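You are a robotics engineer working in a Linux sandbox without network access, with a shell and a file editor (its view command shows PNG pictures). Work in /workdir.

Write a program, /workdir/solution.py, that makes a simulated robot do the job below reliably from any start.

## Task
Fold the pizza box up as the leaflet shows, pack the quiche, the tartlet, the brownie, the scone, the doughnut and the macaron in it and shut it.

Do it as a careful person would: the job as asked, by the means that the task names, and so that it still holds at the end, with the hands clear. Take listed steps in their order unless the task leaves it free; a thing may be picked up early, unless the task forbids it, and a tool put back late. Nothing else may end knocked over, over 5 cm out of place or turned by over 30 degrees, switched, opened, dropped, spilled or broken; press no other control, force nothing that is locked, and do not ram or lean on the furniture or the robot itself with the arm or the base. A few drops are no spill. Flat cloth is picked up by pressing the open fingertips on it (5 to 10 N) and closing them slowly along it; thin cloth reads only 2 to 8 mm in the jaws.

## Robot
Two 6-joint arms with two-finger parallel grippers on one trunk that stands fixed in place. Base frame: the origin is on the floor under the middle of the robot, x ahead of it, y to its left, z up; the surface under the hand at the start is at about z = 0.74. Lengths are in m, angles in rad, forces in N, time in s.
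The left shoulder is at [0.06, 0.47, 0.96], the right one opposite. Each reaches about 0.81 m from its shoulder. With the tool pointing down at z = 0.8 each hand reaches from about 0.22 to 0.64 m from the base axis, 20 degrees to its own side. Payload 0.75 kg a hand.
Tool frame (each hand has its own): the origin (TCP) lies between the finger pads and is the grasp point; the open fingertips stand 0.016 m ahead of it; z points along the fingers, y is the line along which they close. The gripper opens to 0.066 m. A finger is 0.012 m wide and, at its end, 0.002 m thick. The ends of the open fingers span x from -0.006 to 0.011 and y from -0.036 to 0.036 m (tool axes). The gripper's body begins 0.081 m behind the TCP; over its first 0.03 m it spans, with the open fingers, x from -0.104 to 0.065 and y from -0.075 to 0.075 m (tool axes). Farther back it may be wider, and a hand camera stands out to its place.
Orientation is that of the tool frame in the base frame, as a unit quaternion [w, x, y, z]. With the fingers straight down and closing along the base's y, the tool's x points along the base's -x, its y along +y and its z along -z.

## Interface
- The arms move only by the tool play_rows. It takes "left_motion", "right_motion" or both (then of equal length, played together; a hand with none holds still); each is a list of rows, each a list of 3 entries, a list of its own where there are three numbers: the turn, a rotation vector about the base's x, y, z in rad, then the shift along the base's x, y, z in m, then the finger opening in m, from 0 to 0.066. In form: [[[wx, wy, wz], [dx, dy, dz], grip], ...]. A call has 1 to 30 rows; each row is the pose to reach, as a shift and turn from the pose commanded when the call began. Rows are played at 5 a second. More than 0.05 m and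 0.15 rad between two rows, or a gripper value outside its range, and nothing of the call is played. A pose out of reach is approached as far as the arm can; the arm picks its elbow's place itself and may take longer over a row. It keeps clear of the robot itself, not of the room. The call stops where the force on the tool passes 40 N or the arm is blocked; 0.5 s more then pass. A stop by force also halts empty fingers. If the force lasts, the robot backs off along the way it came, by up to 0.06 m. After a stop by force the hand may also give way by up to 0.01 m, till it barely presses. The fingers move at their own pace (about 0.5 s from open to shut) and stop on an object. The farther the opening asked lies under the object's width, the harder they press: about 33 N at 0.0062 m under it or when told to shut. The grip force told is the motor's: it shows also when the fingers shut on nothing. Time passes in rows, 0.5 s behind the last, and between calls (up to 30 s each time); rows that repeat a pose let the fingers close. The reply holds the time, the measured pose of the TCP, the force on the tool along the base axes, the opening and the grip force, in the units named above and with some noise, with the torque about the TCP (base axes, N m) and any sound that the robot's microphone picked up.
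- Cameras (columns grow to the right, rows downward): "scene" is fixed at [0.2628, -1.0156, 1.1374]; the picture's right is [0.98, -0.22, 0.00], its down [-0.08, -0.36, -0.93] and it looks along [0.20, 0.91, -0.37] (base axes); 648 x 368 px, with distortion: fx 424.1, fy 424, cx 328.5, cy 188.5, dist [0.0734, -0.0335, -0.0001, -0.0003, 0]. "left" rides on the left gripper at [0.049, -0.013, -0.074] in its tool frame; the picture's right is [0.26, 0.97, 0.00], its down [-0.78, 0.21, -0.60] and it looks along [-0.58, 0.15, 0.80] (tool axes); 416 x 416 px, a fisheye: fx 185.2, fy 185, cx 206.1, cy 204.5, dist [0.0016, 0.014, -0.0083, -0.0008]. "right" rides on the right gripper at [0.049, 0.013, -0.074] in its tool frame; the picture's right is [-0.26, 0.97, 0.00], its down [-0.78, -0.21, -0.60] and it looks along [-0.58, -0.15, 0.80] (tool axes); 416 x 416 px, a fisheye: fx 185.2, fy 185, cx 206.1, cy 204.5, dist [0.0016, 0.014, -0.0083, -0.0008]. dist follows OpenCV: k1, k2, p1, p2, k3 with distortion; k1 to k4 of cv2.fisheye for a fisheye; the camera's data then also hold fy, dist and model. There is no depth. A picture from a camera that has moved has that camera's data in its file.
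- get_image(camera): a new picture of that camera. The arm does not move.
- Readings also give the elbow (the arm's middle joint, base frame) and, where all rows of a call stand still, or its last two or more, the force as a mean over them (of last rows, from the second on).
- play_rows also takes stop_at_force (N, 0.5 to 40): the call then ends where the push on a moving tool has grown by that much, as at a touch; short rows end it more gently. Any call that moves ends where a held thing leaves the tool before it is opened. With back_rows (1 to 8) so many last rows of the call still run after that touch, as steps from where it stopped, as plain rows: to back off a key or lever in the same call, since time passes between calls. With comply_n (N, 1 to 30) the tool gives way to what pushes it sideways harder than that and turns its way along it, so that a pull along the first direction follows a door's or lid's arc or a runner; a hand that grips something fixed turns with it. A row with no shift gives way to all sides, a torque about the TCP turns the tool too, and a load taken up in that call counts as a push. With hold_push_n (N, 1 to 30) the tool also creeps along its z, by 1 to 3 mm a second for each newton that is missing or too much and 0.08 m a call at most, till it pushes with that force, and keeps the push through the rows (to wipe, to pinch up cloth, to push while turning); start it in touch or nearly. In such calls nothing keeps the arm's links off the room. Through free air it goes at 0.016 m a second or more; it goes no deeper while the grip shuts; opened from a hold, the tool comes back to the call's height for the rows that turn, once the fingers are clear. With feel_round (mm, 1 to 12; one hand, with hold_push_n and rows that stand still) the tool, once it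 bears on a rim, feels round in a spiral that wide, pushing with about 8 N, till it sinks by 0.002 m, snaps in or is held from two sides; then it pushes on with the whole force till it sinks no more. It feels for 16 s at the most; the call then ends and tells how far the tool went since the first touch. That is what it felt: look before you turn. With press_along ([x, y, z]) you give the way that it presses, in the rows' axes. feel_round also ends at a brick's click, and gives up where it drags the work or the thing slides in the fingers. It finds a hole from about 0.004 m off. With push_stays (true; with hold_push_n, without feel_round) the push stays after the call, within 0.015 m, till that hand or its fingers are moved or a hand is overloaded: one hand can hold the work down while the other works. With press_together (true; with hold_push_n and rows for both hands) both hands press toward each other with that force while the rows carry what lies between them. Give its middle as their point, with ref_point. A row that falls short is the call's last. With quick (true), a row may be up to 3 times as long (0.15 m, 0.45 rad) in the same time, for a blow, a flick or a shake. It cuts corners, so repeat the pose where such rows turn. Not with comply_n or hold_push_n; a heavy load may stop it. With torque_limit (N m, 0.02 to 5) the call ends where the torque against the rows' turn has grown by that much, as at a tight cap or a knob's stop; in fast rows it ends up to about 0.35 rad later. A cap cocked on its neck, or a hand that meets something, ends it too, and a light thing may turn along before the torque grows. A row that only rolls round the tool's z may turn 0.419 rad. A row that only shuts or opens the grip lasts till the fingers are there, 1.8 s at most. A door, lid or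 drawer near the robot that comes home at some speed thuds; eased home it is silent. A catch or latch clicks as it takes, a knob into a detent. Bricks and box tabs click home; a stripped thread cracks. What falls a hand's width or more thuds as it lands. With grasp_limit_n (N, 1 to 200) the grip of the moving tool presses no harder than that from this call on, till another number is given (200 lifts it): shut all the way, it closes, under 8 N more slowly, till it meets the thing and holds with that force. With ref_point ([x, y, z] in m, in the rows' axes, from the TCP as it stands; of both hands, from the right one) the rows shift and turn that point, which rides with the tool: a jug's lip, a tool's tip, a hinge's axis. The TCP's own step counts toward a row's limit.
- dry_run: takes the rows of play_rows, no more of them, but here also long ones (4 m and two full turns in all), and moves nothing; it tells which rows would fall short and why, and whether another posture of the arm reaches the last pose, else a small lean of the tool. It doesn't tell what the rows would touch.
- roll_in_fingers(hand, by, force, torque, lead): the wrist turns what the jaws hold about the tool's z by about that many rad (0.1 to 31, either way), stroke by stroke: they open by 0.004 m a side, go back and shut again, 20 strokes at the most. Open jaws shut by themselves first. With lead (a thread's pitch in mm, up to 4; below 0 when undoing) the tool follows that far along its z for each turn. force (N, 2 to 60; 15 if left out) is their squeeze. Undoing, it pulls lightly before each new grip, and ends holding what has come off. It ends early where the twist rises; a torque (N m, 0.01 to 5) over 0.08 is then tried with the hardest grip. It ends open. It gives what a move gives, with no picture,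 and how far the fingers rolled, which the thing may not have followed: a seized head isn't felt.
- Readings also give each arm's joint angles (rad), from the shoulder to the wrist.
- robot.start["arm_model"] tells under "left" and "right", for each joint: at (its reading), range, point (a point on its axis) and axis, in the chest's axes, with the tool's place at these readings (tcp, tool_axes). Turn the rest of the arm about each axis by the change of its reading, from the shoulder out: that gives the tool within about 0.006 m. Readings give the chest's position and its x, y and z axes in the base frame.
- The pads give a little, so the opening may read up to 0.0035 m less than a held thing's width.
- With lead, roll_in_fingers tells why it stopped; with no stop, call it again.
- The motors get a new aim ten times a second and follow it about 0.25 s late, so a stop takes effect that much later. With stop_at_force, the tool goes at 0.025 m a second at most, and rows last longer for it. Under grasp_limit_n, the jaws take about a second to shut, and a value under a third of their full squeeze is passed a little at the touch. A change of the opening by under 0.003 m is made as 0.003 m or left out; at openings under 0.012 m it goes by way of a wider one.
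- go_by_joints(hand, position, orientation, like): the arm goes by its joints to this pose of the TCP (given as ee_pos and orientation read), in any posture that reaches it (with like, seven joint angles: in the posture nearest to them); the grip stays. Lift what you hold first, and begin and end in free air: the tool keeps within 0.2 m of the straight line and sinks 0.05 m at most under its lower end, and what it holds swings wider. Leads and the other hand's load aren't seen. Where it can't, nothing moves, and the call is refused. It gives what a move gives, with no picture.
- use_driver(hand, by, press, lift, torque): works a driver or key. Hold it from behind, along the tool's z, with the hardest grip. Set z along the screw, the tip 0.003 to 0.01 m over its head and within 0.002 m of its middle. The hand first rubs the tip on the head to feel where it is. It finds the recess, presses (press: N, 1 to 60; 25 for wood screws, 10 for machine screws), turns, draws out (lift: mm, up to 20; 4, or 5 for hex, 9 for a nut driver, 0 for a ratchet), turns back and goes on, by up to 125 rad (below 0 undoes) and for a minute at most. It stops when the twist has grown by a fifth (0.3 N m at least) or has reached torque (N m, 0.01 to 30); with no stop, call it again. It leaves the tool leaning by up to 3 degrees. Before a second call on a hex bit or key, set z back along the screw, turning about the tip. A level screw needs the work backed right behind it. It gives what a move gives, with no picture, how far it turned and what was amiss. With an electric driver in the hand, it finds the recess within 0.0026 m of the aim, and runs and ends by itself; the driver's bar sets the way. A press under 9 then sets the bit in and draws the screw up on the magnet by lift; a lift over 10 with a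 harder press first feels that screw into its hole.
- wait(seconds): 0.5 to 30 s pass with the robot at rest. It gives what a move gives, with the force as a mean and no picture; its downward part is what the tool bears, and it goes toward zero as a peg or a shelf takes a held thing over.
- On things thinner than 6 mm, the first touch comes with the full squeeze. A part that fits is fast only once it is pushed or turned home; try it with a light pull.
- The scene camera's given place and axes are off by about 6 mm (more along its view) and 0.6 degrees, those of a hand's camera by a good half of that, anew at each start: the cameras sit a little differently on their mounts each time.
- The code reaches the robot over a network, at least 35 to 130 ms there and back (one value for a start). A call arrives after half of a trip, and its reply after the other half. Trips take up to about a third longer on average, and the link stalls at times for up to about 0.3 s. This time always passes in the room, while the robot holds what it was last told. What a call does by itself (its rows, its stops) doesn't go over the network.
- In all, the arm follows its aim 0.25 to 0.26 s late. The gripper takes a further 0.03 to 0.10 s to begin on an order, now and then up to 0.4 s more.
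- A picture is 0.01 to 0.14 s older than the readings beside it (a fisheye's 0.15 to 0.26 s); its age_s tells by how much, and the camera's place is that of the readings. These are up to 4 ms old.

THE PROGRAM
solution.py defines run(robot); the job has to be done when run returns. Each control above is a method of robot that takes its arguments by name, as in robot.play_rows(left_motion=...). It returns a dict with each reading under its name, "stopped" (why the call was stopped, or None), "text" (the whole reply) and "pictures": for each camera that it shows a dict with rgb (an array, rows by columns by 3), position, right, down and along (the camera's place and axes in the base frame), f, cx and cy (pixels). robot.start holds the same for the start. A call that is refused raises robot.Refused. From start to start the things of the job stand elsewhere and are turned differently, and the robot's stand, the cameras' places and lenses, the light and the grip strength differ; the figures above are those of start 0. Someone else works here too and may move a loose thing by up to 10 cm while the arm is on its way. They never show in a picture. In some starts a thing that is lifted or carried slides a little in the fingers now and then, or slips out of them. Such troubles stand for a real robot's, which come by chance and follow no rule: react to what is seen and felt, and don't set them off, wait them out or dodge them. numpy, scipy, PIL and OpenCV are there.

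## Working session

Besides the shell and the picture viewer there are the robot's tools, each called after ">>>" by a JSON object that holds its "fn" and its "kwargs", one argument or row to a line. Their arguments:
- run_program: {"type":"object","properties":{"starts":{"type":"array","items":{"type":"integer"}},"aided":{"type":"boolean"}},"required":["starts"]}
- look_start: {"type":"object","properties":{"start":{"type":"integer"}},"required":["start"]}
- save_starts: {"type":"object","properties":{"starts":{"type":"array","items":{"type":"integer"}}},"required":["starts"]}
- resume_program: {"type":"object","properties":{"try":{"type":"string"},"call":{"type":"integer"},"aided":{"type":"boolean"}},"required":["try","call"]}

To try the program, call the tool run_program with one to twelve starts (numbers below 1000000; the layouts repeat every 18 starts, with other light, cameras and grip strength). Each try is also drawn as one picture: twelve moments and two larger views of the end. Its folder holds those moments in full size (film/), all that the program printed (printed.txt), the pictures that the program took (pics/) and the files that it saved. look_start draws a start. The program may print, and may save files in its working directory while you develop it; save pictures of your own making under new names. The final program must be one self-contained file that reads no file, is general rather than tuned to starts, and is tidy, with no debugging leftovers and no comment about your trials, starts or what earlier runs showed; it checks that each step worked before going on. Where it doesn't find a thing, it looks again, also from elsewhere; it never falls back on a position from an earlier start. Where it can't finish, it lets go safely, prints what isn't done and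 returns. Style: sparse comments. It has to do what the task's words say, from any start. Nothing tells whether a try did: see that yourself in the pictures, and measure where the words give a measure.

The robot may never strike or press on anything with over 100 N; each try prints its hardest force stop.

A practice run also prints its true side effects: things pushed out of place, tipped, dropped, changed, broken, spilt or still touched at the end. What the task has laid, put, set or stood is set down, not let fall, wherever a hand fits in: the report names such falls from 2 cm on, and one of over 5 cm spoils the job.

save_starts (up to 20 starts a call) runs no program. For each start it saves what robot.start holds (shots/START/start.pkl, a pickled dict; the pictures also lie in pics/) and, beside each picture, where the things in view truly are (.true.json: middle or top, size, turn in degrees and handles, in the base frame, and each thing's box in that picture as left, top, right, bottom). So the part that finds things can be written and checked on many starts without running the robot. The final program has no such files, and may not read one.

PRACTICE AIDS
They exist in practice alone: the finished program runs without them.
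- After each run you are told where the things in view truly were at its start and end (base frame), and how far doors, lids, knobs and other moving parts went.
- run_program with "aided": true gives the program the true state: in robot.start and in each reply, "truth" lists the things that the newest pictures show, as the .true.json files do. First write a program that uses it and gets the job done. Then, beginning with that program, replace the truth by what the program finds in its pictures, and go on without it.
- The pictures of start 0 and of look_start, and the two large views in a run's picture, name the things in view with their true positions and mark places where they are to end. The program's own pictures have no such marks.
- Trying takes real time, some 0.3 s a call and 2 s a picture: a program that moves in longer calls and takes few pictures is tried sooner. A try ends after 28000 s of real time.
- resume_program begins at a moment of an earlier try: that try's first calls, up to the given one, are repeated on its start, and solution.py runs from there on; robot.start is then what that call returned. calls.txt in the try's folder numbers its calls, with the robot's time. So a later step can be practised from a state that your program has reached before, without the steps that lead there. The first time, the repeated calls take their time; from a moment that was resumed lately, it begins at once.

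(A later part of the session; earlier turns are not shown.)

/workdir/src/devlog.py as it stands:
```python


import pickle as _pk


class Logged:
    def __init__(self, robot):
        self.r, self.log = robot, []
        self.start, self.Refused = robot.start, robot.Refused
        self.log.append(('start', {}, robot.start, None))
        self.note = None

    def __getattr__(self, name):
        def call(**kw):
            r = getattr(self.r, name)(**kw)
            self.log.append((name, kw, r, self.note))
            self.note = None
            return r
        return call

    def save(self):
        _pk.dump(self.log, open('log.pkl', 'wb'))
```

```bash
cd /workdir && ls && cat mk.sh && wc -l src/*.py && cat src/base.py src/model.py
```

```text
__pycache__
an1.py
an10.py
an11.py
an12.py
an2.py
an3.py
an4.py
an5.py
an6.py
an7.py
an8.py
an9.py
core.py
dv.py
fit0.pkl
fit0.py
fit1.pkl
fit1.py
geo.py
kin.py
lay.py
map1.py
mk.sh
pics
runs
shots
solution.py
src
start0
t1.py
v
#!/bin/bash
cd /workdir
cat src/base.py src/model.py src/track.py src/arm.py src/devlog.py src/dev.py $(for f in "$@"; do echo src/$f.py; done) > solution.py
python3 -m py_compile solution.py
  129 src/arm.py
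  164 src/base.py
   73 src/dev.py
   22 src/devlog.py
   47 src/exp1.py
   45 src/exp2.py
   26 src/exp3.py
   26 src/exp4.py
   33 src/exp5.py
   29 src/exp6.py
   70 src/exp7.py
   73 src/exp8.py
   25 src/exp9.py
  101 src/model.py
  273 src/track.py
 1136 total
import numpy as np
import cv2
from scipy.spatial.transform import Rotation as Rot

HANDS = ('left', 'right')
SIGN = {'left': -1.0, 'right': 1.0}
SHOULDER = {'left': np.array([0.06, 0.47, 0.96]), 'right': np.array([0.06, -0.47, 0.96])}
UPPER, BEND, FORE, HAND = 0.3059, np.arctan2(0.06, 0.3), 0.3, 0.1997
Q_LOW = np.array([-3.05, -1.81, 0.04, -3.05, -1.83, -3.05])
Q_HIGH = np.array([3.05, 1.22, 3.10, 3.05, 2.19, 3.05])
EX, EY, EZ = np.eye(3)


def vec(*a):
    return np.array(a, float)


def unit(v):
    v = np.asarray(v, float)
    return v / np.linalg.norm(v)


def rotv(w):
    return Rot.from_rotvec(w).as_matrix()


def logr(R):
    return Rot.from_matrix(R).as_rotvec()


def rx(a):
    c, s = np.cos(a), np.sin(a)
    return np.array([[1, 0, 0], [0, c, -s], [0, s, c]])


def ry(a):
    c, s = np.cos(a), np.sin(a)
    return np.array([[c, 0, s], [0, 1, 0], [-s, 0, c]])


def rz(a):
    c, s = np.cos(a), np.sin(a)
    return np.array([[c, -s, 0], [s, c, 0], [0, 0, 1]])


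def frame(R=np.eye(3), p=(0, 0, 0)):
    T = np.eye(4)
    T[:3, :3], T[:3, 3] = R, p
    return T


def inv(T):
    return frame(T[:3, :3].T, -T[:3, :3].T @ T[:3, 3])


def apply(T, P):
    return np.asarray(P, float) @ T[:3, :3].T + T[:3, 3]


def wrap(a):
    return (a + np.pi) % (2 * np.pi) - np.pi


def blend(A, B, t):
    return frame(rotv(t * logr(B[:3, :3] @ A[:3, :3].T)) @ A[:3, :3], A[:3, 3] + t * (B[:3, 3] - A[:3, 3]))


def chain(hand, q):
    """Tool pose, and a point on and the direction of each joint's axis."""
    s = SIGN[hand]
    R0 = rz(s * q[0])
    p0 = SHOULDER[hand]
    p2 = p0 + R0 @ ry(q[1] + BEND) @ EZ * UPPER
    R2 = R0 @ ry(q[1] + q[2] - np.pi / 2)
    p4 = p2 + R2[:, 0] * FORE
    R3 = R2 @ rx(s * q[3])
    R4 = R3 @ ry(q[4])
    T = frame(R4 @ rx(s * q[5]) @ ry(np.pi / 2), p4 + R4[:, 0] * HAND)
    axes = np.array([s * EZ, R0[:, 1], R0[:, 1], s * R2[:, 0], R3[:, 1], s * R4[:, 0]])
    return T, np.array([p0, p0, p2, p4, p4, p4]), axes


def fk(hand, q):
    return chain(hand, q)[0]


def jacobian(hand, q, point=None):
    T, P, A = chain(hand, q)
    return np.vstack([np.cross(A, (T[:3, 3] if point is None else point) - P).T, A.T])


def stretch(hand, T):
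    return np.linalg.norm(T[:3, 3] - HAND * T[:3, 2] - SHOULDER[hand])


def ik(hand, T, near=None):
    s = SIGN[hand]
    w = T[:3, 3] - HAND * T[:3, 2] - SHOULDER[hand]
    d = min(np.linalg.norm(w), UPPER + FORE - 1e-4)
    yaw = np.arctan2(w[1], w[0])
    lean = np.arctan2(np.hypot(w[0], w[1]), w[2])
    q1 = lean - np.arccos((UPPER**2 + d * d - FORE**2) / (2 * UPPER * d)) - BEND
    q2 = np.pi - np.arccos((UPPER**2 + FORE**2 - d * d) / (2 * UPPER * FORE)) + BEND
    M = (rz(yaw) @ ry(q1 + q2 - np.pi / 2)).T @ T[:3, :3] @ ry(-np.pi / 2)
    a, b, c = np.arctan2(M[1, 0], -M[2, 0]), np.arccos(np.clip(M[0, 0], -1, 1)), np.arctan2(M[0, 1], M[0, 2])
    if near is not None and abs(s * a - near[3]) > abs(s * wrap(a + np.pi) - near[3]):
        a, b, c = wrap(a + np.pi), -b, wrap(c + np.pi)
    q = np.array([s * yaw, q1, q2, s * a, b, s * c])
    if near is not None:
        q[5] = near[5] + wrap(q[5] - near[5])
    return q


def rays(cam, uv):
    """Unit rays of pixels, in the camera's axes."""
    x = (np.asarray(uv, float).reshape(-1, 2) - [cam['cx'], cam['cy']]) / [cam['f'], cam['fy']]
    k = cam['dist']
    if cam['model'] == 'fisheye':
        td = np.linalg.norm(x, axis=1)
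        t = td.copy()
        for _ in range(8):
            t = td / (1 + k[0] * t**2 + k[1] * t**4 + k[2] * t**6 + k[3] * t**8)
        return np.c_[x * (np.sin(t) / np.maximum(td, 1e-9))[:, None], np.cos(t)]
    p = cv2.undistortPoints(x[:, None], np.eye(3), np.array(k, float))[:, 0]
    d = np.c_[p, np.ones(len(p))]
    return d / np.linalg.norm(d, axis=1)[:, None]


def pixels(cam, q):
    """Pixels of points given in the camera's axes."""
    k = cam['dist']
    if cam['model'] == 'fisheye':
        r = np.hypot(q[:, 0], q[:, 1])
        t = np.minimum(np.arctan2(r, q[:, 2]), 1.45)
        td = t * (1 + k[0] * t**2 + k[1] * t**4 + k[2] * t**6 + k[3] * t**8)
        x = q[:, :2] * (td / np.maximum(r, 1e-12))[:, None]
    else:
        x = q[:, :2] / np.maximum(q[:, 2:], 1e-3)
        r2 = np.minimum((x**2).sum(1), 1.5)
        a, b = x[:, 0], x[:, 1]
        s = 1 + k[0] * r2 + k[1] * r2**2 + k[4] * r2**3
        x = np.c_[a * s + 2 * k[2] * a * b + k[3] * (r2 + 2 * a * a), b * s + k[2] * (r2 + 2 * b * b) + 2 * k[3] * a * b]
    return x * [cam['f'], cam['fy']] + [cam['cx'], cam['cy']]


def camera_frame(cam):
    M = np.array([cam['right'], cam['down'], cam['along']], float).T
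    return frame(Rot.from_matrix(M).as_matrix(), cam['position'])


def tool_frame(reply, hand):
    w, x, y, z = reply[hand + '_orientation']
    return frame(Rot.from_quat([x, y, z, w]).as_matrix(), reply[hand + '_ee_pos'])


def joints(reply, hand):
    return np.delete(np.array(reply[hand + '_joint angles'], float), 2)


def aim(along, camera_side):
    """Tool axes from the way the fingers point and the side that the camera is on."""
    z = unit(along)
    x = unit(camera_side - z * np.dot(camera_side, z))
    return np.array([x, np.cross(z, x), z]).T


# The box's own frame: x toward its left side, y toward its front, z up from the middle of the card.
TABLE, CARD = 0.74, 0.003


def make_panels():
    def mirrored(points):
        return points + [(-x, y) for x, y in points[::-1]]

    panels = {'base': (None, (0, 0), (1, 0), mirrored([(.0965, -.1015), (.0965, .1015)]))}
    for name, parent, at, way, half in [
            ('front', 'base', .1015, 1, [(.098, .1015), (.098, .1515)]),
            ('top', 'front', .1515, 1, [(.094, .1515), (.094, .1585)]),
            ('inner', 'top', .1585, 1, [(.0935, .1585), (.091, .2058)]),
            ('back', 'base', -.1015, -1, [(.097, -.1515), (.097, -.1015)]),
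            ('lid', 'back', -.1515, -1, [(.092, -.345), (.092, -.1515)]),
            ('flap', 'lid', -.345, -1, [(.075, -.3866), (.0874, -.345)])]:
        panels[name] = (parent, (0, at), (0, way), mirrored(half))
    for s, tag in ((1, '+'), (-1, '-')):
        for name, parent, at, way, shape in [
                ('side', 'base', (.0965, 0), (1, 0), [(.0965, -.098), (.1461, -.098), (.1461, .098), (.0965, .098)]),
                ('front ear', 'side' + tag, (.12, .098), (0, 1),
                 [(.0998, .098), (.1461, .098), (.1461, .1325), (.1349, .1575), (.0998, .1575)]),
                ('back ear', 'side' + tag, (.12, -.098), (0, -1),
                 [(.0995, -.1551), (.1344, -.1551), (.1443, -.1351), (.1443, -.098), (.0995, -.098)]),
                ('wing', 'lid', (.092, -.25), (1, 0),
                 [(.092, -.3384), (.1338, -.3217), (.1338, -.2024), (.1162, -.172), (.1, -.1587), (.092, -.155)])]:
            panels[name + tag] = (parent, (s * at[0], at[1]), (s * way[0], way[1]), [(s * x, y) for x, y in shape[::s]])
    return panels


PANELS = make_panels()
NAMES = list(PANELS)
HINGES = NAMES[1:]
CUT, HOLE, FOLD = range(3)


def lineage(name):
    return [] if name == 'base' else lineage(PANELS[name][0]) + [name]


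def make_marks():
    """Points along every edge and crease: panel, kind, hinge, place, outward direction."""
    marks = []

    def add(name, kind, hinge, a, b):
        a, b = vec(*a, 0), vec(*b, 0)
        n = max(1, int(np.linalg.norm(b - a) / 0.005))
        for t in (np.arange(n) + 0.5) / n:
            marks.append((NAMES.index(name), kind, hinge, a + t * (b - a), np.cross(unit(b - a), EZ)))

    for name, (_, _, _, shape) in PANELS.items():
        near = [n for n in HINGES if n == name or PANELS[n][0] == name]
        for a, b in zip(shape, shape[1:] + shape[:1]):
            on = [n for n in near if all(abs(np.dot(np.subtract(p, PANELS[n][1]), PANELS[n][2])) < 1e-4 for p in (a, b))]
            if on:
                add(name, FOLD, NAMES.index(on[0]), a, b)
            elif name == 'inner' and a[1] == b[1]:
                for x0, x1, y in ((.091, .073, .2058), (.068, .038, .2087), (.033, -.033, .2058),
                                  (-.038, -.068, .2087), (-.073, -.091, .2058)):
                    add(name, CUT, 0, (x0, y), (x1, y))
            else:
                add(name, CUT, 0, a, b)
    for x0, x1 in ((.035, .0715), (-.0715, -.035)):
        slot = [(x0, .092), (x0, .0973), (x1, .0973), (x1, .092)]
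        for a, b in zip(slot, slot[1:] + slot[:1]):
            add('base', HOLE, 0, a, b)
    return [np.array(column) for column in zip(*marks)]


MARK_PANEL, MARK_KIND, MARK_HINGE, MARK_AT, MARK_OUT = make_marks()
MOVED_BY = np.array([[h in lineage(n) for h in HINGES] for n in NAMES])


def panel_frames(box, angles):
    """For each panel, the transform from its place in the flat blank to its place in the room."""
    frames = {'base': box}
    for name in HINGES:
        parent, at, way, _ = PANELS[name]
        R = rotv(np.cross(vec(*way, 0), EZ) * angles[name])
        frames[name] = frames[parent] @ frame(R, vec(*at, 0) - R @ vec(*at, 0))
    return frames


def first_hit(frames, eye, directions, skip=None):
    """Distance along each ray to the nearest panel."""
    best = np.full(len(directions), np.inf)
    for k, name in enumerate(NAMES):
        back = inv(frames[name])
        o, d = apply(back, eye), directions @ back[:3, :3].T
        t = (np.sign(o[2]) * CARD / 2 - o[2]) / np.where(np.abs(d[:, 2]) < 1e-9, 1e-9, d[:, 2])
        p = o[:2] + d[:, :2] * t[:, None]
        shape = np.array(PANELS[name][3])
        side = np.roll(shape, -1, 0) - shape
        across = side[:, 0] * (p[:, 1:] - shape[:, 1]) - side[:, 1] * (p[:, :1] - shape[:, 0])
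        inside = (t > 0) & (across > 0).all(1)
        if skip is not None:
            inside &= skip != k
        best[inside] = np.minimum(best, t)[inside]
    return best
```

```bash
cd /workdir && cat src/track.py src/arm.py src/devlog.py src/dev.py
```

```text
MOUNT = {h: frame(Rot.from_matrix([[-s * .2556, -.7758, -.5768], [.9667, -s * .205, -s * .1528],
                                   [0, -.5967, .8024]]).as_matrix(), (.0488, s * .0128, -.0732))
         for h, s in SIGN.items()}
OPEN, TIP = 0.066, vec(0.0034, 0, 0.016)
PLAY = vec(5, 2, 4, 5, 5, 7) * 1e-3
LOCAL = vec(4, 3, 5, 8, 8, 8) * 1e-3


def sample(image, uv, order=1):
    uv = uv.astype(np.float32)
    flat = uv.reshape(len(uv), -1, 2)
    return cv2.remap(image, flat[..., 0], flat[..., 1], order).reshape(uv.shape[:-1] + image.shape[2:])


def peak(values, steps):
    j = values[:, 1:-1].argmax(1) + 1
    i = np.arange(len(j))
    a, b, c = values[i, j - 1], values[i, j], values[i, j + 1]
    shift = np.clip(0.5 * (a - c) / np.minimum(a - 2 * b + c, -1e-6), -1, 1)
    return steps[j] + shift * (steps[1] - steps[0]), np.where((b >= a) & (b >= c), b, 0)


class View:
    """A picture, with the arm's readings that go with it."""

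    def __init__(self, cam, hand, q=None, way=None, read=None):
        self.cam, self.hand, self.q, self.way, self.read = cam, hand, q, way, read
        rgb = cam['rgb'].astype(np.float32)
        self.rgb = rgb
        bright = rgb.mean(2)
        grey = (bright > 0.5 * np.percentile(bright, 90)) & (rgb.max(2) < 250)
        grey &= np.abs(np.log((rgb[..., 0] + 1) / (rgb[..., 2] + 1))) < 0.27
        grey &= np.abs(np.log((2 * rgb[..., 1] + 1) / (rgb[..., 0] + rgb[..., 2] + 1))) < 0.08
        white = np.median(rgb[grey] / bright[grey, None], 0) if grey.sum() > 300 else np.ones(3)
        self.rgb = rgb = cv2.GaussianBlur(rgb / white.astype(np.float32), (0, 0), 0.7)
        self.brown = rgb[..., 0] - rgb[..., 2]
        self.bright = rgb.mean(2)
        self.chroma = self.brown / (rgb[..., 0] + rgb[..., 2] + 12)
        dark = ((self.bright < 105) & (self.chroma < 0.075)).astype(np.uint8)
        self.robot = cv2.dilate(cv2.morphologyEx(dark, cv2.MORPH_OPEN, np.ones((5, 5))), np.ones((7, 7)))
        y, x = np.indices(dark.shape)
        self.robot[[0, -1]] = self.robot[:, [0, -1]] = 1
        if hand in HANDS:
            self.robot[np.hypot(x - cam['cx'], y - cam['cy']) > 195] = 1

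    def clear(self, uv):
        h, w = self.robot.shape
        inside = (uv > 0).all(-1) & (uv[..., 0] < w - 1) & (uv[..., 1] < h - 1)
        return inside & (sample(self.robot, uv, 0) == 0)

    def project(self, C, points):
        return pixels(self.cam, (points - C[:3, 3]) @ C[:3, :3])

    def normals(self, C, points, along, out):
        """Pixels, the edges' outward normals in the picture, and pixels per metre of a shift."""
        uv = self.project(C, points)
        J = np.stack([(self.project(C, points + e * 1e-4) - uv) / 1e-4 for e in np.eye(3)], 2)
        t = np.einsum('nij,nj->ni', J, along)
        n = np.c_[-t[:, 1], t[:, 0]] / (np.linalg.norm(t, axis=1)[:, None] + 1e-9)
        grad = np.einsum('ni,nij->nj', n, J)
        flip = np.where((grad * out).sum(1) < 0, -1, 1)[:, None]
        return uv, n * flip, grad * flip, t

    def profile(self, image, uv, n, t, steps):
        spread = t[:, None, None] * vec(-0.0016, 0, 0.0016)[:, None]
        return sample(image, uv[:, None, None] + steps[:, None, None] * n[:, None, None] + spread).mean(2)


class World:
    """Kalman filter over the box's pose, its creases, and the errors of both arms and their cameras."""

    def __init__(self):
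        sizes = [('box', vec(.1, .1, .5)), ('angles', np.full(len(HINGES), 1e-3)), ('scene', vec(.008, .008, .008, .005, .005, .008))]
        for h in HANDS:
            sizes += [(h + 'offset', vec(.03, .012, .02, .05, .05, .05)), (h + 'local', LOCAL), (h + 'play', PLAY / 2),
                      (h + 'mount', vec(.004, .004, .004, .003, .003, .003))]
        ends = np.cumsum([len(s) for _, s in sizes])
        self.at = {name: np.arange(e - len(s), e) for (name, s), e in zip(sizes, ends)}
        self.x = np.zeros(ends[-1])
        self.P = np.diag(np.concatenate([s for _, s in sizes])**2)
        self.anchor = {h: np.zeros(6) for h in HANDS}
        for h in HANDS:
            self.x[self.at[h + 'play']] = PLAY

    def get(self, name):
        return self.x[self.at[name]]

    @property
    def box(self):
        x, y, yaw = self.get('box')
        return frame(rz(yaw), (x, y, TABLE + CARD / 2))

    @property
    def angles(self):
        return dict(zip(HINGES, self.get('angles')))

    def frames(self, **changed):
        return panel_frames(self.box, {**self.angles, **changed})

    def forget(self, index, value, spread):
        self.x[index] = value
        self.P[index, :] = self.P[:, index] = 0
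        self.P[index, index] = np.square(spread)

    def set_angle(self, name, value, spread=0.15):
        self.forget(self.at['angles'][HINGES.index(name)], value, spread)

    def loosen(self, shift=0.003, turn=0.015):
        i = self.at['box']
        self.P[i, i] += vec(shift, shift, turn)**2

    def memory(self, hand, q):
        return np.exp(-np.linalg.norm((q - self.anchor[hand]) * [1, 1, 1, .5, .5, .3]) / 0.7)

    def error(self, hand, q, way):
        """True joint angles less those read."""
        return self.get(hand + 'offset') + self.get(hand + 'local') * self.memory(hand, q) - self.get(hand + 'play') * way

    def tool(self, hand, q, way, read):
        return fk(hand, q + self.error(hand, q, way)) @ inv(fk(hand, q)) @ read

    def arrive(self, hand, q):
        a, i = self.memory(hand, q), self.at[hand + 'local']
        self.x[i] *= a
        self.P[i, :] *= a
        self.P[:, i] *= a
        self.P[i, i] += (1 - a * a) * LOCAL**2 + 0.0007**2
        self.anchor[hand] = q

    def mount(self, hand):
        m = self.get(hand + 'mount')
        return MOUNT[hand] @ frame(rotv(m[:3]), m[3:])

    def camera(self, view):
        if view.hand == 'scene':
            m = self.get('scene')
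            return camera_frame(view.cam) @ frame(rotv(m[:3]), m[3:])
        return self.tool(view.hand, view.q, view.way, view.read) @ self.mount(view.hand)

    def arm_rows(self, H, hand, q, way, points, grad):
        """How a measurement grad . point changes with the joint errors, for points that ride on the hand."""
        _, on, axes = chain(hand, q + self.error(hand, q, way))
        lever = np.stack([(np.cross(a, points - p) * grad).sum(1) for p, a in zip(on, axes)], 1)
        H[:, self.at[hand + 'offset']] = H[:, self.at[hand + 'local']] = lever
        H[:, self.at[hand + 'play']] = -lever * way

    def camera_rows(self, view, C, points, grad):
        H = np.zeros((len(points), len(self.x)))
        if view.hand != 'scene':
            self.arm_rows(H, view.hand, view.q, view.way, points, -grad)
        i = self.at['scene' if view.hand == 'scene' else view.hand + 'mount']
        H[:, i] = -np.c_[np.cross(points - C[:3, 3], grad) @ C[:3, :3], grad @ C[:3, :3]]
        return H

    def update(self, measure, rounds):
        """Iterated robust update; measure(k) gives residuals, their rows and their spread."""
        x0, info = self.x.copy(), np.linalg.inv(self.P)
        for k in range(rounds):
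            r, H, sigma, scale = measure(k)
            step = np.zeros(len(x0))
            for _ in range(4):
                w = 1 / sigma**2 / (1 + ((r - H @ step) / scale)**2)
                A = info + H.T @ (H * w[:, None])
                step = np.linalg.solve(A, H.T @ (w * r) - info @ (self.x - x0))
            self.x = self.x + step
        self.P = np.linalg.inv(A)

    def marks(self, view, frames):
        """The edges and creases that this picture should show."""
        C = self.camera(view)
        eye = C[:3, 3]
        T = np.array([frames[n] for n in NAMES])[MARK_PANEL]
        up, out = T[:, :3, 2], np.einsum('nij,nj->ni', T[:, :3, :3], MARK_OUT)
        points = np.einsum('nij,nj->ni', T[:, :3, :3], MARK_AT) + T[:, :3, 3]
        face = np.sign(((eye - points) * up).sum(1))
        points = points + up * face[:, None] * CARD / 2
        uv, n, grad, t = view.normals(C, points, np.cross(up, out), out)
        far = np.linalg.norm(points - eye, axis=1)
        sight = (points - eye) / far[:, None]
        ok = view.clear(uv) & (sight @ C[:3, 2] > 0.3) & (first_hit(frames, eye, sight, MARK_PANEL) > far - 0.004)
        ok &= ((grad * out).sum(1) > 150) & (np.abs((sight * up).sum(1)) > 0.12)
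        free = np.isinf(first_hit(frames, eye, rays(view.cam, uv + 2.5 * n) @ C[:3, :3].T))
        rim = -(grad * up).sum(1) * face * CARD > 1.0
        bend = np.array([0] + [np.arccos(min(1, frames[h][:3, 2] @ frames[PANELS[h][0]][:3, 2])) for h in HINGES])[MARK_HINGE]
        crease = (MARK_KIND == FOLD) & (bend < 0.1) & (MARK_PANEL == MARK_HINGE) & (face > 0)
        crease &= ~np.isin(MARK_HINGE, [NAMES.index('top'), NAMES.index('inner'), NAMES.index('front')])
        ok &= (MARK_KIND == HOLE) | crease | free & ((MARK_KIND == CUT) | (bend > 0.5)) | (MARK_KIND == CUT) & rim
        return C, [a[ok] for a in (MARK_PANEL, points, uv, n, grad, t, crease)]

    def edges(self, view, frames, reach):
        C, (panel, points, uv, n, grad, t, crease) = self.marks(view, frames)
        if len(uv) < 3:
            return np.zeros(0), np.zeros((0, len(self.x))), np.zeros(0, bool), panel, crease
        H = self.camera_rows(view, C, points, grad)
        H[:, self.at['box']] = np.c_[grad[:, :2], np.cross(points - self.box[:3, 3], grad)[:, 2]]
        for k, name in enumerate(HINGES):
            _, at, way, _ = PANELS[name]
            axis = frames[name][:3, :3] @ np.cross(vec(*way, 0), EZ)
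            H[:, self.at['angles'][k]] = MOVED_BY[panel, k] * (np.cross(axis, points - apply(frames[name], vec(*at, 0))) * grad).sum(1)
        radius = np.clip(2 + 2.5 * np.sqrt(((H @ self.P) * H).sum(1)), 2.5, reach)
        steps = np.arange(-np.ceil(radius.max()) - 4.5, np.ceil(radius.max()) + 4.6, 0.5)
        brown = view.profile(view.brown, uv, n, t, steps)
        bright = view.profile(view.bright, uv, n, t, steps)
        drop = (brown[:, 7:-9] - brown[:, 9:-7]) / (0.5 * brown[:, 4:-12].clip(0) + 25)
        dip = (0.5 * (bright[:, :-16] + bright[:, 16:]) + np.minimum(bright[:, :-16], bright[:, 16:])) / 1.5
        dip = (dip * 0.75 - bright[:, 8:-8]) / (bright[:, 8:-8] + 20) * 4
        steps = steps[8:-8]
        strength = np.where(crease[:, None], dip, drop) * (1 - 0.4 * (steps / radius[:, None])**2)
        r, best = peak(np.where(np.abs(steps) <= radius[:, None] + 0.5, strength, 0), steps)
        found = (best > 0.09) & view.clear(uv + r[:, None] * n) & ~(crease & (radius > 6))
        self.debug = (uv, n, r, found)
        return r, H, found, panel, crease

    def see(self, view, reach=20):
        """Refine everything from a picture; gives the share of the expected edges that were found in place."""
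        if view.hand != 'scene':
            self.arrive(view.hand, view.q)
        reaches = [reach]
        while reaches[-1] > 3:
            reaches.append(max(3, reaches[-1] * 0.6))
        reaches.append(3)

        def measure(k):
            r, H, found, _, crease = self.edges(view, self.frames(), reaches[k])
            return r[found], H[found], np.where(crease[found], 1.8, 1.2), max(0.6, reaches[k] / 5)

        self.update(measure, len(reaches))
        return self.agreement(view)

    def agreement(self, view, names=NAMES, **changed):
        r, _, found, panel, crease = self.edges(view, self.frames(**changed), 3)
        mine = np.isin(panel, [NAMES.index(n) for n in names]) & ~crease
        return (found & mine & (np.abs(r) < 1.5)).sum(), mine.sum()

    def see_fingers(self, view, width):
        """Find where the camera sits on its hand from the outline of the fingertips."""
        points, along, out = [], [], []
        for s in (-1, 1):
            a, b = vec(.0083, s * width / 2, .016), vec(-.0015, s * width / 2, .016)
            points += [a + (b - a) * t for t in (.2, .35, .5, .65, .8)]
            along, out = along + [EX] * 5, out + [EZ] * 5
            for t in np.linspace(.002, .026, 7):
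                d, e = vec(.2046, s * .4148, -1), vec(-.35, s * .0945, -1)
                points += [a + d * t + vec(0, s * .0021, 0), b + e * t]
                along, out = along + [d, e], out + [EX, -EX]
        points, along, out = np.array(points), np.array(along), np.array(out)
        i = self.at[view.hand + 'mount']
        level = np.log(view.bright + 20)
        C = self.mount(view.hand)
        uv, n, grad, t = view.normals(C, points, along, out)
        grid = np.arange(-2.8, 2.81, 0.2)
        shifts = np.stack(np.meshgrid(grid, grid, grid[::2]), -1).reshape(-1, 3) * np.sqrt(np.diag(self.P)[i[3:]])
        at = uv + (-shifts @ (grad @ C[:3, :3]).T)[..., None] * n
        score = np.clip(sample(level, at + 1.5 * n) - sample(level, at - 1.5 * n), -0.1, 0.35).mean(1)
        if score.max() < 0.2:
            return False
        start = shifts[score.argmax()]

        def measure(k):
            C = self.mount(view.hand)
            uv, n, grad, t = view.normals(C, points, along, out)
            H = np.zeros((len(points), len(self.x)))
            H[:, i] = -np.c_[np.cross(points - C[:3, 3], grad) @ C[:3, :3], grad @ C[:3, :3]]
            guess = H[:, i[3:]] @ start * (k == 0)
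            steps = np.arange(-3.5, 3.6, 0.5)
            v = view.profile(view.bright, uv + guess[:, None] * n, n, t * 0.5, steps)
            r, best = peak(v[:, 2:] - v[:, :-2], steps[1:-1])
            return (r + guess)[best > 10], H[best > 10], 1.0, 3.0 if k == 0 else 0.7

        self.update(measure, 4)
        return True


FRICTION = vec(3, 12.5, 8.5, 3.5, 3, 4.5) * 1e-3


class Trouble(Exception):
    pass


def sag(hand, q):
    T, on, axes = chain(hand, q)
    return (np.cross(T[:3, 3] - 0.1 * T[:3, 2] - on, EZ) * axes).sum(1) * vec(0, .044, .04, .09, .06, 0)


def reachable(hand, T, near=None, margin=0.0):
    q = ik(hand, T, near)
    return stretch(hand, T) < 0.597 - margin and (q > Q_LOW + 0.08).all() and (q < Q_HIGH - 0.08).all()


class Arm:
    """Plays true tool poses, allowing for the arm's sag, friction and measured errors."""

    def __init__(self, hand, world, reply):
        self.hand, self.world = hand, world
        self.way, self.trim, self.grip = np.zeros(6), np.zeros(6), OPEN
        self.take(reply)
        self.resync()

    def take(self, reply):
        self.read = tool_frame(reply, self.hand)
        self.q = joints(reply, self.hand)
        if stretch(self.hand, self.read) < 0.59 and abs(self.q[4]) > 0.3:
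            self.q = ik(self.hand, self.read, self.q)
        self.width = reply[self.hand + '_grip_width']
        self.force = np.array(reply.get(self.hand + '_mean force', reply[self.hand + '_wrist_force']))

    def resync(self):
        self.goal = self.pose
        self.wanted = self.q.copy()
        self.trim = np.zeros(6)
        self.command = fk(self.hand, self.q + sag(self.hand, self.q) + FRICTION * self.way)

    @property
    def pose(self):
        return self.world.tool(self.hand, self.q, self.way, self.read)

    def rows(self, poses, grips):
        """Rows for the poses, and the state of the arm after each."""
        rows, way, wanted = [], self.way, self.wanted
        for T, grip in zip(poses, grips):
            q = ik(self.hand, T, wanted)
            step = q - self.world.error(self.hand, q, way) - wanted
            way = np.clip(way + step / 0.0015, -1, 1)
            wanted = q - self.world.error(self.hand, q, way)
            C = fk(self.hand, wanted + sag(self.hand, wanted) + FRICTION * way + self.trim)
            rows.append((C, grip, way, wanted, T))
        return rows

    def line(self, T, step=0.03, turn=0.1, start=None):
        A = self.goal if start is None else start
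        n = int(max(np.linalg.norm(T[:3, 3] - A[:3, 3]) / step, np.linalg.norm(logr(T[:3, :3] @ A[:3, :3].T)) / turn)) + 1
        return [blend(A, T, k / n) for k in range(1, n + 1)]


class Body:
    def __init__(self, robot):
        self.robot, self.world = robot, World()
        self.arm = {h: Arm(h, self.world, robot.start) for h in HANDS}
        self.sounds = []

    def take(self, reply):
        self.reply = reply
        for arm in self.arm.values():
            arm.take(reply)
        self.sounds += [str(v) for k, v in reply.items() if 'sound' in k or 'hear' in k]

    def play(self, paths, grips=None, **options):
        """Move the hands along lists of true poses; a grip is one opening or one for each pose."""
        count = max(map(len, paths.values()))
        plans = {}
        for h, poses in paths.items():
            grip = (grips or {}).get(h, self.arm[h].grip)
            grip = list(grip) if np.ndim(grip) else [grip] * len(poses)
            pad = count - len(poses)
            plans[h] = self.arm[h].rows(list(poses) + [poses[-1]] * pad, grip + [grip[-1]] * pad)
        for first in range(0, count, 30):
            motion = {}
            for h, plan in plans.items():
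                A = self.arm[h].command
                motion[h + '_motion'] = [[logr(C[:3, :3] @ A[:3, :3].T).tolist(), (C[:3, 3] - A[:3, 3]).tolist(),
                                          float(np.clip(g, 0, OPEN))] for C, g, *_ in plan[first:first + 30]]
            reply = self.robot.play_rows(**motion, **options)
            self.take(reply)
            for h, plan in plans.items():
                arm = self.arm[h]
                arm.command, arm.grip, arm.way, arm.wanted, arm.goal = plan[first:first + 30][-1]
            short = [v for k, v in reply.items() if 'out of reach' in k]
            if reply['stopped'] or short:
                print('stopped:', reply['stopped'], *short)
                for h in plans:
                    self.arm[h].resync()
                return False
        return True

    def settle(self, hand, tolerance=0.001, tries=3):
        """In free air: trim the command until the hand is where it was sent."""
        arm = self.arm[hand]
        for _ in range(tries):
            miss = arm.wanted - arm.q
            off = apply(arm.pose, TIP) - apply(arm.goal, TIP)
            if np.linalg.norm(off) < tolerance and np.abs(miss).max() < 0.02:
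                break
            arm.trim = np.clip(arm.trim + 0.9 * miss, -0.04, 0.04)
            arm.wanted = arm.q.copy()
            if not self.play({hand: [arm.goal]}):
                return False
        return True

    def move(self, hand, T, grip=None, step=0.03, exact=None, **options):
        arm = self.arm[hand]
        done = self.play({hand: arm.line(T, step)}, None if grip is None else {hand: grip}, **options)
        return done and (exact is None or self.settle(hand, exact))

    def picture(self, camera):
        cam = self.robot.get_image(camera=camera)['pictures'][camera]
        if camera == 'scene':
            return View(cam, camera)
        arm = self.arm[camera]
        return View(cam, camera, arm.q, arm.way, arm.read)


import pickle as _pk


class Logged:
    def __init__(self, robot):
        self.r, self.log = robot, []
        self.start, self.Refused = robot.start, robot.Refused
        self.log.append(('start', {}, robot.start, None))
        self.note = None

    def __getattr__(self, name):
        def call(**kw):
            r = getattr(self.r, name)(**kw)
            self.log.append((name, kw, r, self.note))
            self.note = None
            return r
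        return call

    def save(self):
        _pk.dump(self.log, open('log.pkl', 'wb'))


TRUE = {'side+': 'left side', 'side-': 'right side', 'front ear+': 'left front ear', 'front ear-': 'right front ear',
        'back ear+': 'left back ear', 'back ear-': 'right back ear', 'wing+': 'left lid wing', 'wing-': 'right lid wing',
        'front': 'front wall', 'top': 'wall top', 'inner': 'inner wall', 'back': 'back wall', 'lid': 'lid', 'flap': 'lid flap'}


def truth(reply):
    return {t['name']: t for t in reply.get('truth', [])}


def tell(B, label, hand=None, names=None):
    r = B.robot.log[-1][2]
    t = truth(r)
    s = f'{len(B.robot.log) - 1} {label}:'
    for k, n in TRUE.items():
        a = t.get('pizza box ' + n)
        if a and (abs(a['now']) > 1.5 if names is None else k in names):
            s += f" {k}={a['now']:.0f}"
    if 'pizza box' in t:
        b = t['pizza box']
        s += f" box({b['centre'][0]*1e3:.0f},{b['centre'][1]*1e3:.0f},{b['centre'][2]*1e3:.0f},{wrap(np.radians(b['yaw'] - 180)) * 57.3:.0f},t{b['tilt']})"
    for h in ([hand] if isinstance(hand, str) else hand or []):
        a = B.arm[h]
        p = apply(inv(B.world.box), apply(a.pose, TIP)) * 1e3
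        s += f" {h[0]} tip({p[0]:.1f},{p[1]:.1f},{p[2]:.1f}) w{a.width*1e3:.1f} g{B.reply[h + '_finger_force']:.0f} F{a.force.round(0)}"
    if B.sounds:
        s += ' ' + str(B.sounds)
        B.sounds.clear()
    print(s)


def begin(robot):
    B = Body(robot)
    b = truth(robot.start)['pizza box']
    B.world.forget(B.world.at['box'], [b['centre'][0], b['centre'][1], wrap(np.radians(b['yaw'] - 180))], [.002, .002, .01])
    return B


def held(R, point, local=TIP):
    return frame(R, point - R @ local)


def look(B, hand, fingers=True):
    v = B.picture(hand)
    if fingers and hand != 'scene':
        B.world.see_fingers(v, B.arm[hand].width)
    return B.world.see(v)


def run(robot):
    np.set_printoptions(precision=4, suppress=True, linewidth=170)
    robot = Logged(robot)
    try:
        job(robot)
    finally:
        robot.save()


def natural(hand, point, least=0.0, limit=0.585):
    out = unit((point - SHOULDER[hand]) * [1, 1, 0])
    for tilt in np.arange(least, 0.9, 0.03):
        T = held(aim(out * np.sin(tilt) - EZ * np.cos(tilt), -out), point)
        if stretch(hand, T) < limit:
            break
    return T[:3, :3], tilt


def angle(B, name):
    for entry in B.robot.log[::-1]:
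        t = truth(entry[2]).get('pizza box ' + TRUE[name])
        if t:
            return np.radians(t['now'])
```

```bash
cd /workdir && cat src/exp8.py src/exp9.py && cat dv.py core.py lay.py an11.py && ls runs runs/012 start0/pics
```

```text
def crease(W, name, s=0.0, **changed):
    parent, at, way, _ = PANELS[name]
    x = vec(*way, 0)
    along = np.abs(np.cross(x, EZ))
    return W.frames(**changed)[parent] @ frame(np.array([x, np.cross(EZ, x), EZ]).T, vec(*at, 0) + s * along)


def finger(F, c, side, x, z, phi, w):
    """side -1: inner finger, +1: outer finger; the inner corner of its tip at (x, z)"""
    return F @ held(ry(-phi) @ aim(-EZ, c * EY), vec(x, 0, z), TIP + side * c * w / 2 * EY)


def after(B, h, name):
    W = B.world
    W.loosen(); W.set_angle(name, angle(B, name), .03); n = look(B, h); tell(B, f'off {n[0]}/{n[1]}', h)


def lift(B, h, name, s, cam, L=.0496, a=.002, top=.9, squeeze=7, depth=.009):
    W = B.world; arm = B.arm[h]
    F = crease(W, name, s); c = np.sign(F[:3, 1] @ cam)
    B.move(h, finger(F, c, -1, -a - .004, .07, 0, OPEN), grip=OPEN)
    B.move(h, finger(F, c, -1, -a - .004, .025, -.05, OPEN), exact=.001); look(B, h)
    F = crease(W, name, s)
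    w = a + L * np.cos(W.angles[name]); w0 = w + .008
    B.move(h, finger(F, c, -1, -a, .008, -.06, w0), grip=w0, exact=.001)
    B.move(h, finger(F, c, -1, -a, -depth, -.06, w0), step=.004); tell(B, 'press', h)
    B.play({h: [finger(F, c, -1, -a, -depth, -.06, x) for x in np.linspace(w0, w, 6)]}, {h: 0.0}, grasp_limit_n=squeeze); tell(B, 'close', h)
    B.move(h, finger(F, c, -1, -a, -depth, top, arm.width - .003)); tell(B, f'roll', h)
    w = arm.width
    B.play({h: [finger(F, c, -1, -a - .002, z, top, w) for z in (0, .006)] + [finger(F, c, -1, -a - .004, .008, top, .062)] * 2}, {h: [0, 0, .062, .062]})
    B.move(h, finger(F, c, -1, -a - .02, .03, top, OPEN), grip=OPEN)
    B.move(h, finger(F, c, -1, -a - .004, .07, 0, OPEN))
    after(B, h, name)


def push(B, h, name, s, cam, L=.0496, depth=.008, want=np.radians(180), hold=0):
    W = B.world; arm = B.arm[h]
    F = crease(W, name, s); c = np.sign(F[:3, 1] @ cam)
    t0 = W.angles[name]
    a = min(.060 - L * np.cos(t0), L + .004)
    top = min(.87, np.arcsin(min(1, .026 / a)))
    end = min(want, top + np.arccos(max(-1, (.003 - a * np.cos(top)) / L)))
    print('a', a, 'top', top, 'end', np.degrees(end))
    B.move(h, finger(F, c, -1, -a, .06, 0, OPEN), grip=OPEN)
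    B.move(h, finger(F, c, -1, -a, .008, 0, OPEN), exact=.001)
    B.move(h, finger(F, c, -1, -a, -depth, 0, OPEN), step=.004); tell(B, 'press', h)
    def at(th, depth=depth):
        phi = np.clip(.65 * (th - t0 - .25), 0, top)
        w = a * np.cos(phi) + L * np.cos(th - phi) + .0015 if th - phi < np.pi / 2 else (.0015 + a * np.sin(th)) / np.sin(th - phi)
        return finger(F, c, -1, -a, -depth, phi, w), w
    last = t0
    for th in np.linspace(t0, end, 5)[1:]:
        P = [at(t) for t in np.linspace(last, th, 6)]; last = th
        B.play({h: [p for p, w in P]}, {h: [w for p, w in P]}, grasp_limit_n=8 if th < 1.4 else 20); tell(B, f'slide {np.degrees(th):.0f}', h)
    if hold: B.take(B.robot.wait(seconds=hold))
    P = [at(t, d) for t, d in zip(np.linspace(end, t0, 18), np.linspace(depth, -.008, 18))]
    B.play({h: [p for p, w in P]}, {h: [P[0][1]] + [w for p, w in P[:-1]]})
    B.move(h, finger(F, c, -1, -a, .07, 0, OPEN), grip=OPEN)
    after(B, h, name)


def job(robot):
    B = begin(robot); W = B.world; h = 'right'
    B.move(h, W.box @ held(aim(-EZ, -EY), vec(0, -.02, .14)), exact=.001); look(B, h)
    for name, hold in (('side-', 0), ('side+', 20)):
        for k in range(3):
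            lift(B, h, name, 0, -EY)
            if W.angles[name] > .55: break
        for k in range(2):
            push(B, h, name, 0, -EY, hold=hold * k)
        B.picture('scene')


def job(robot):
    h = 'right'
    for p in [(.54, -.15, .80), (.27, -.16, .80)]:
        T = frame(aim(-EZ, -EY), p); q0 = ik(h, T)
        x, y, z, w = Rot.from_matrix(T[:3, :3]).as_quat()
        robot.note = ('go', q0)
        robot.go_by_joints(hand=h, position=list(p), orientation=[w, x, y, z], like=np.insert(q0, 2, 0).tolist())
        cmd = [T]
        def play(offsets, tag):
            A = cmd[0]; Cs = [fk(h, q0 + o * vec(1, -1, 1, 1, 1, 1)) for o in offsets]
            robot.note = (tag, q0 + offsets[-1] * vec(1, -1, 1, 1, 1, 1))
            robot.play_rows(right_motion=[[logr(C[:3, :3] @ A[:3, :3].T).tolist(), (C[:3, 3] - A[:3, 3]).tolist(), .066] for C in Cs])
            cmd[0] = Cs[-1]
        for o in list(range(1, 11)) + list(range(9, -11, -1)) + list(range(-9, 11)):
            play([o * .004], 'saw')
        for n in (2, 4, 8):
            for s in (-1, 1):
                play(np.linspace(-s * .04, s * .04, n + 1)[1:], f'ramp{n}')
                robot.note = ('wait', q0 + s * .04 * vec(1, -1, 1, 1, 1, 1)); robot.wait(seconds=1)
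        for k in range(2):
            for s in (-1, 1):
                play(s * (.04 - vec(.04, .015, .005, .001, 0)), 'ease')
                robot.note = ('wait', q0 + s * .04 * vec(1, -1, 1, 1, 1, 1)); robot.wait(seconds=10)
import sys;sys.path.insert(0,'/workdir/src')
import pickle,glob,numpy as np,cv2
np.set_printoptions(precision=4,suppress=True,linewidth=170)
def load(n,st=None):
    d=glob.glob(f'/workdir/runs/{int(n):03d}_start{"*" if st is None else st}')[0]
    return pickle.load(open(d+'/log.pkl','rb'))
def shots(L):
    out=[];last=L[0][2]
    for i,(name,kw,r,note) in enumerate(L):
        if 'clock' in r: last=r
        if name=='get_image':
            out.append(dict(i=i,cam=kw['camera'],pic=r['pictures'][kw['camera']],read=last,truth={t['name']:t for t in r.get('truth',[])},note=note))
    return out
def sheet(ims,cols,path='/workdir/v/a.png',scale=1,labels=None):
    ims=[cv2.resize(np.ascontiguousarray(i),None,fx=scale,fy=scale,interpolation=cv2.INTER_CUBIC if scale>=1 else cv2.INTER_AREA) for i in ims]
    H=max(i.shape[0] for i in ims);W=max(i.shape[1] for i in ims)
    rows=(len(ims)+cols-1)//cols
    S=np.zeros((rows*H,cols*W,3),np.uint8)
    for k,i in enumerate(ims):
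        cv2.putText(i,str(k if labels is None else labels[k]),(4,18),0,0.6,(255,255,0),2)
        S[k//cols*H:k//cols*H+i.shape[0],k%cols*W:k%cols*W+i.shape[1]]=i
    cv2.imwrite(path,S[:,:,::-1])
def scatter(x,y,c=None,xl=None,yl=None,W=300,H=230,grid=5):
    im=np.full((H,W,3),255,np.uint8);x=np.asarray(x,float);y=np.asarray(y,float)
    xl=xl or (x.min(),x.max());yl=yl or (y.min()-1,y.max()+1)
    px=lambda a:int((a-xl[0])/(xl[1]-xl[0])*(W-1));py=lambda a:int((yl[1]-a)/(yl[1]-yl[0])*(H-1))
    for g in np.arange(np.ceil(yl[0]/grid)*grid,yl[1],grid):
        cv2.line(im,(0,py(g)),(W,py(g)),(120,)*3 if g==0 else (220,)*3,1);cv2.putText(im,'%g'%g,(W-28,py(g)),0,.35,(0,0,0))
    cv2.line(im,(px(0),0),(px(0),H),(120,)*3,1);cv2.rectangle(im,(0,0),(W-1,H-1),(0,0,0))
    c=np.zeros(len(x)) if c is None else (np.asarray(c,float)-np.min(c))/(np.ptp(c)+1e-9)
    for a,b,k in zip(x,y,c): cv2.circle(im,(px(a),py(b)),2,(int(255*k),0,int(255*(1-k))),-1)
    return im
from dv import *
for _f in ('base','model','track','arm'): exec(open(f'/workdir/src/{_f}.py').read())
def draw(W,view,k=2):
    W.edges(view,W.frames(),3);uv,n,r,f=W.debug
    im=cv2.resize(view.cam['rgb'],None,fx=k,fy=k,interpolation=cv2.INTER_CUBIC)
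    for a,ok,rr in zip(uv,f,r): cv2.circle(im,tuple(((a+.5)*k).astype(int).tolist()),1,(0,255,0) if ok and abs(rr)<1.5 else (255,0,0),-1)
    return im
import json,glob,pickle,sys
import numpy as np
def things(i):
    T={}
    for f in glob.glob(f'shots/{i}/pics/*.true.json'):
        for t in json.load(open(f))['things']:
            T.setdefault(t['name'],t)
    return T
if __name__=='__main__':
    names=set()
    for i in range(18):
        T=things(i); names|=set(T)
        s=pickle.load(open(f'shots/{i}/start.pkl','rb'))
        b=T['pizza box'];p=T.get('pastry board',{})
        print(i,b['centre'],b['size'],b['yaw'],'board',p.get('centre'),p.get('yaw'),'chest',s['chest position'],s['chest axes'][0], s['left_ee_pos'],s['right_ee_pos'])
    print(names)
    for i in range(18):
        T=things(i)
        print(i,[(n,T[n]['size']) for n in ['quiche','tartlet','brownie','scone','doughnut','macaron'] if n in T])
    for i in range(18):
        s=pickle.load(open(f'shots/{i}/start.pkl','rb'))
        print(i,{c:(p['rgb'].shape,p['f'],p['model'],p['position'].round(3).tolist()) for c,p in s['pictures'].items()}, s['arm_model']['left']['point'][0], s['arm_model']['right']['point'][0])
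from core import *
def series(run,h='right',st=None):
    L=load(run,st);r=L[0][2];q=joints(r,h);C=fk(h,q+sag(h,q));out=[]
    for name,kw,r,note in L[1:]:
        if name=='go_by_joints' and kw['hand']==h:
            w,x,y,z=kw['orientation'];C=frame(Rot.from_quat([x,y,z,w]).as_matrix(),kw['position'])
        if name=='play_rows' and h+'_motion' in kw:
            if r['stopped'] or any('reach' in k for k in r): break
            w,d,g=kw[h+'_motion'][-1];C=frame(rotv(w)@C[:3,:3],C[:3,3]+d)
            q=joints(r,h);c=ik(h,C,q)
            out.append((c-q,-jacobian(h,q).T@np.r_[r[h+'_wrist_force'],r[h+'_ft_torque']],q,np.r_[r[h+'_wrist_force'],r[h+'_ft_torque']]))
    return np.array(out)
if __name__=='__main__':
    ims=[]
    for run in (8,10,11,12):
        D=series(run);S=np.array([sag('right',q) for q in D[:,2]])
        for j in range(6):
            ims.append(scatter(D[:,1,j],(D[:,0,j]-S[:,j])*1e3,D[:,3,2]))
        print(run,[(D[:,1,j].min().round(2),D[:,1,j].max().round(2)) for j in range(6)])
    sheet(ims,6,labels=['']*36)
runs:
002_start0
003_start0
004_start0
005_start0
005_start13
005_start7
006_start0
007_start0
008_start0
009_start11
010_start15
011_start15
012_start15

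start0/pics:
000_left.json
000_left.png
000_right.json
000_right.png
000_scene.json
000_scene.pngls: cannot access 'runs/012': No such file or directory
```

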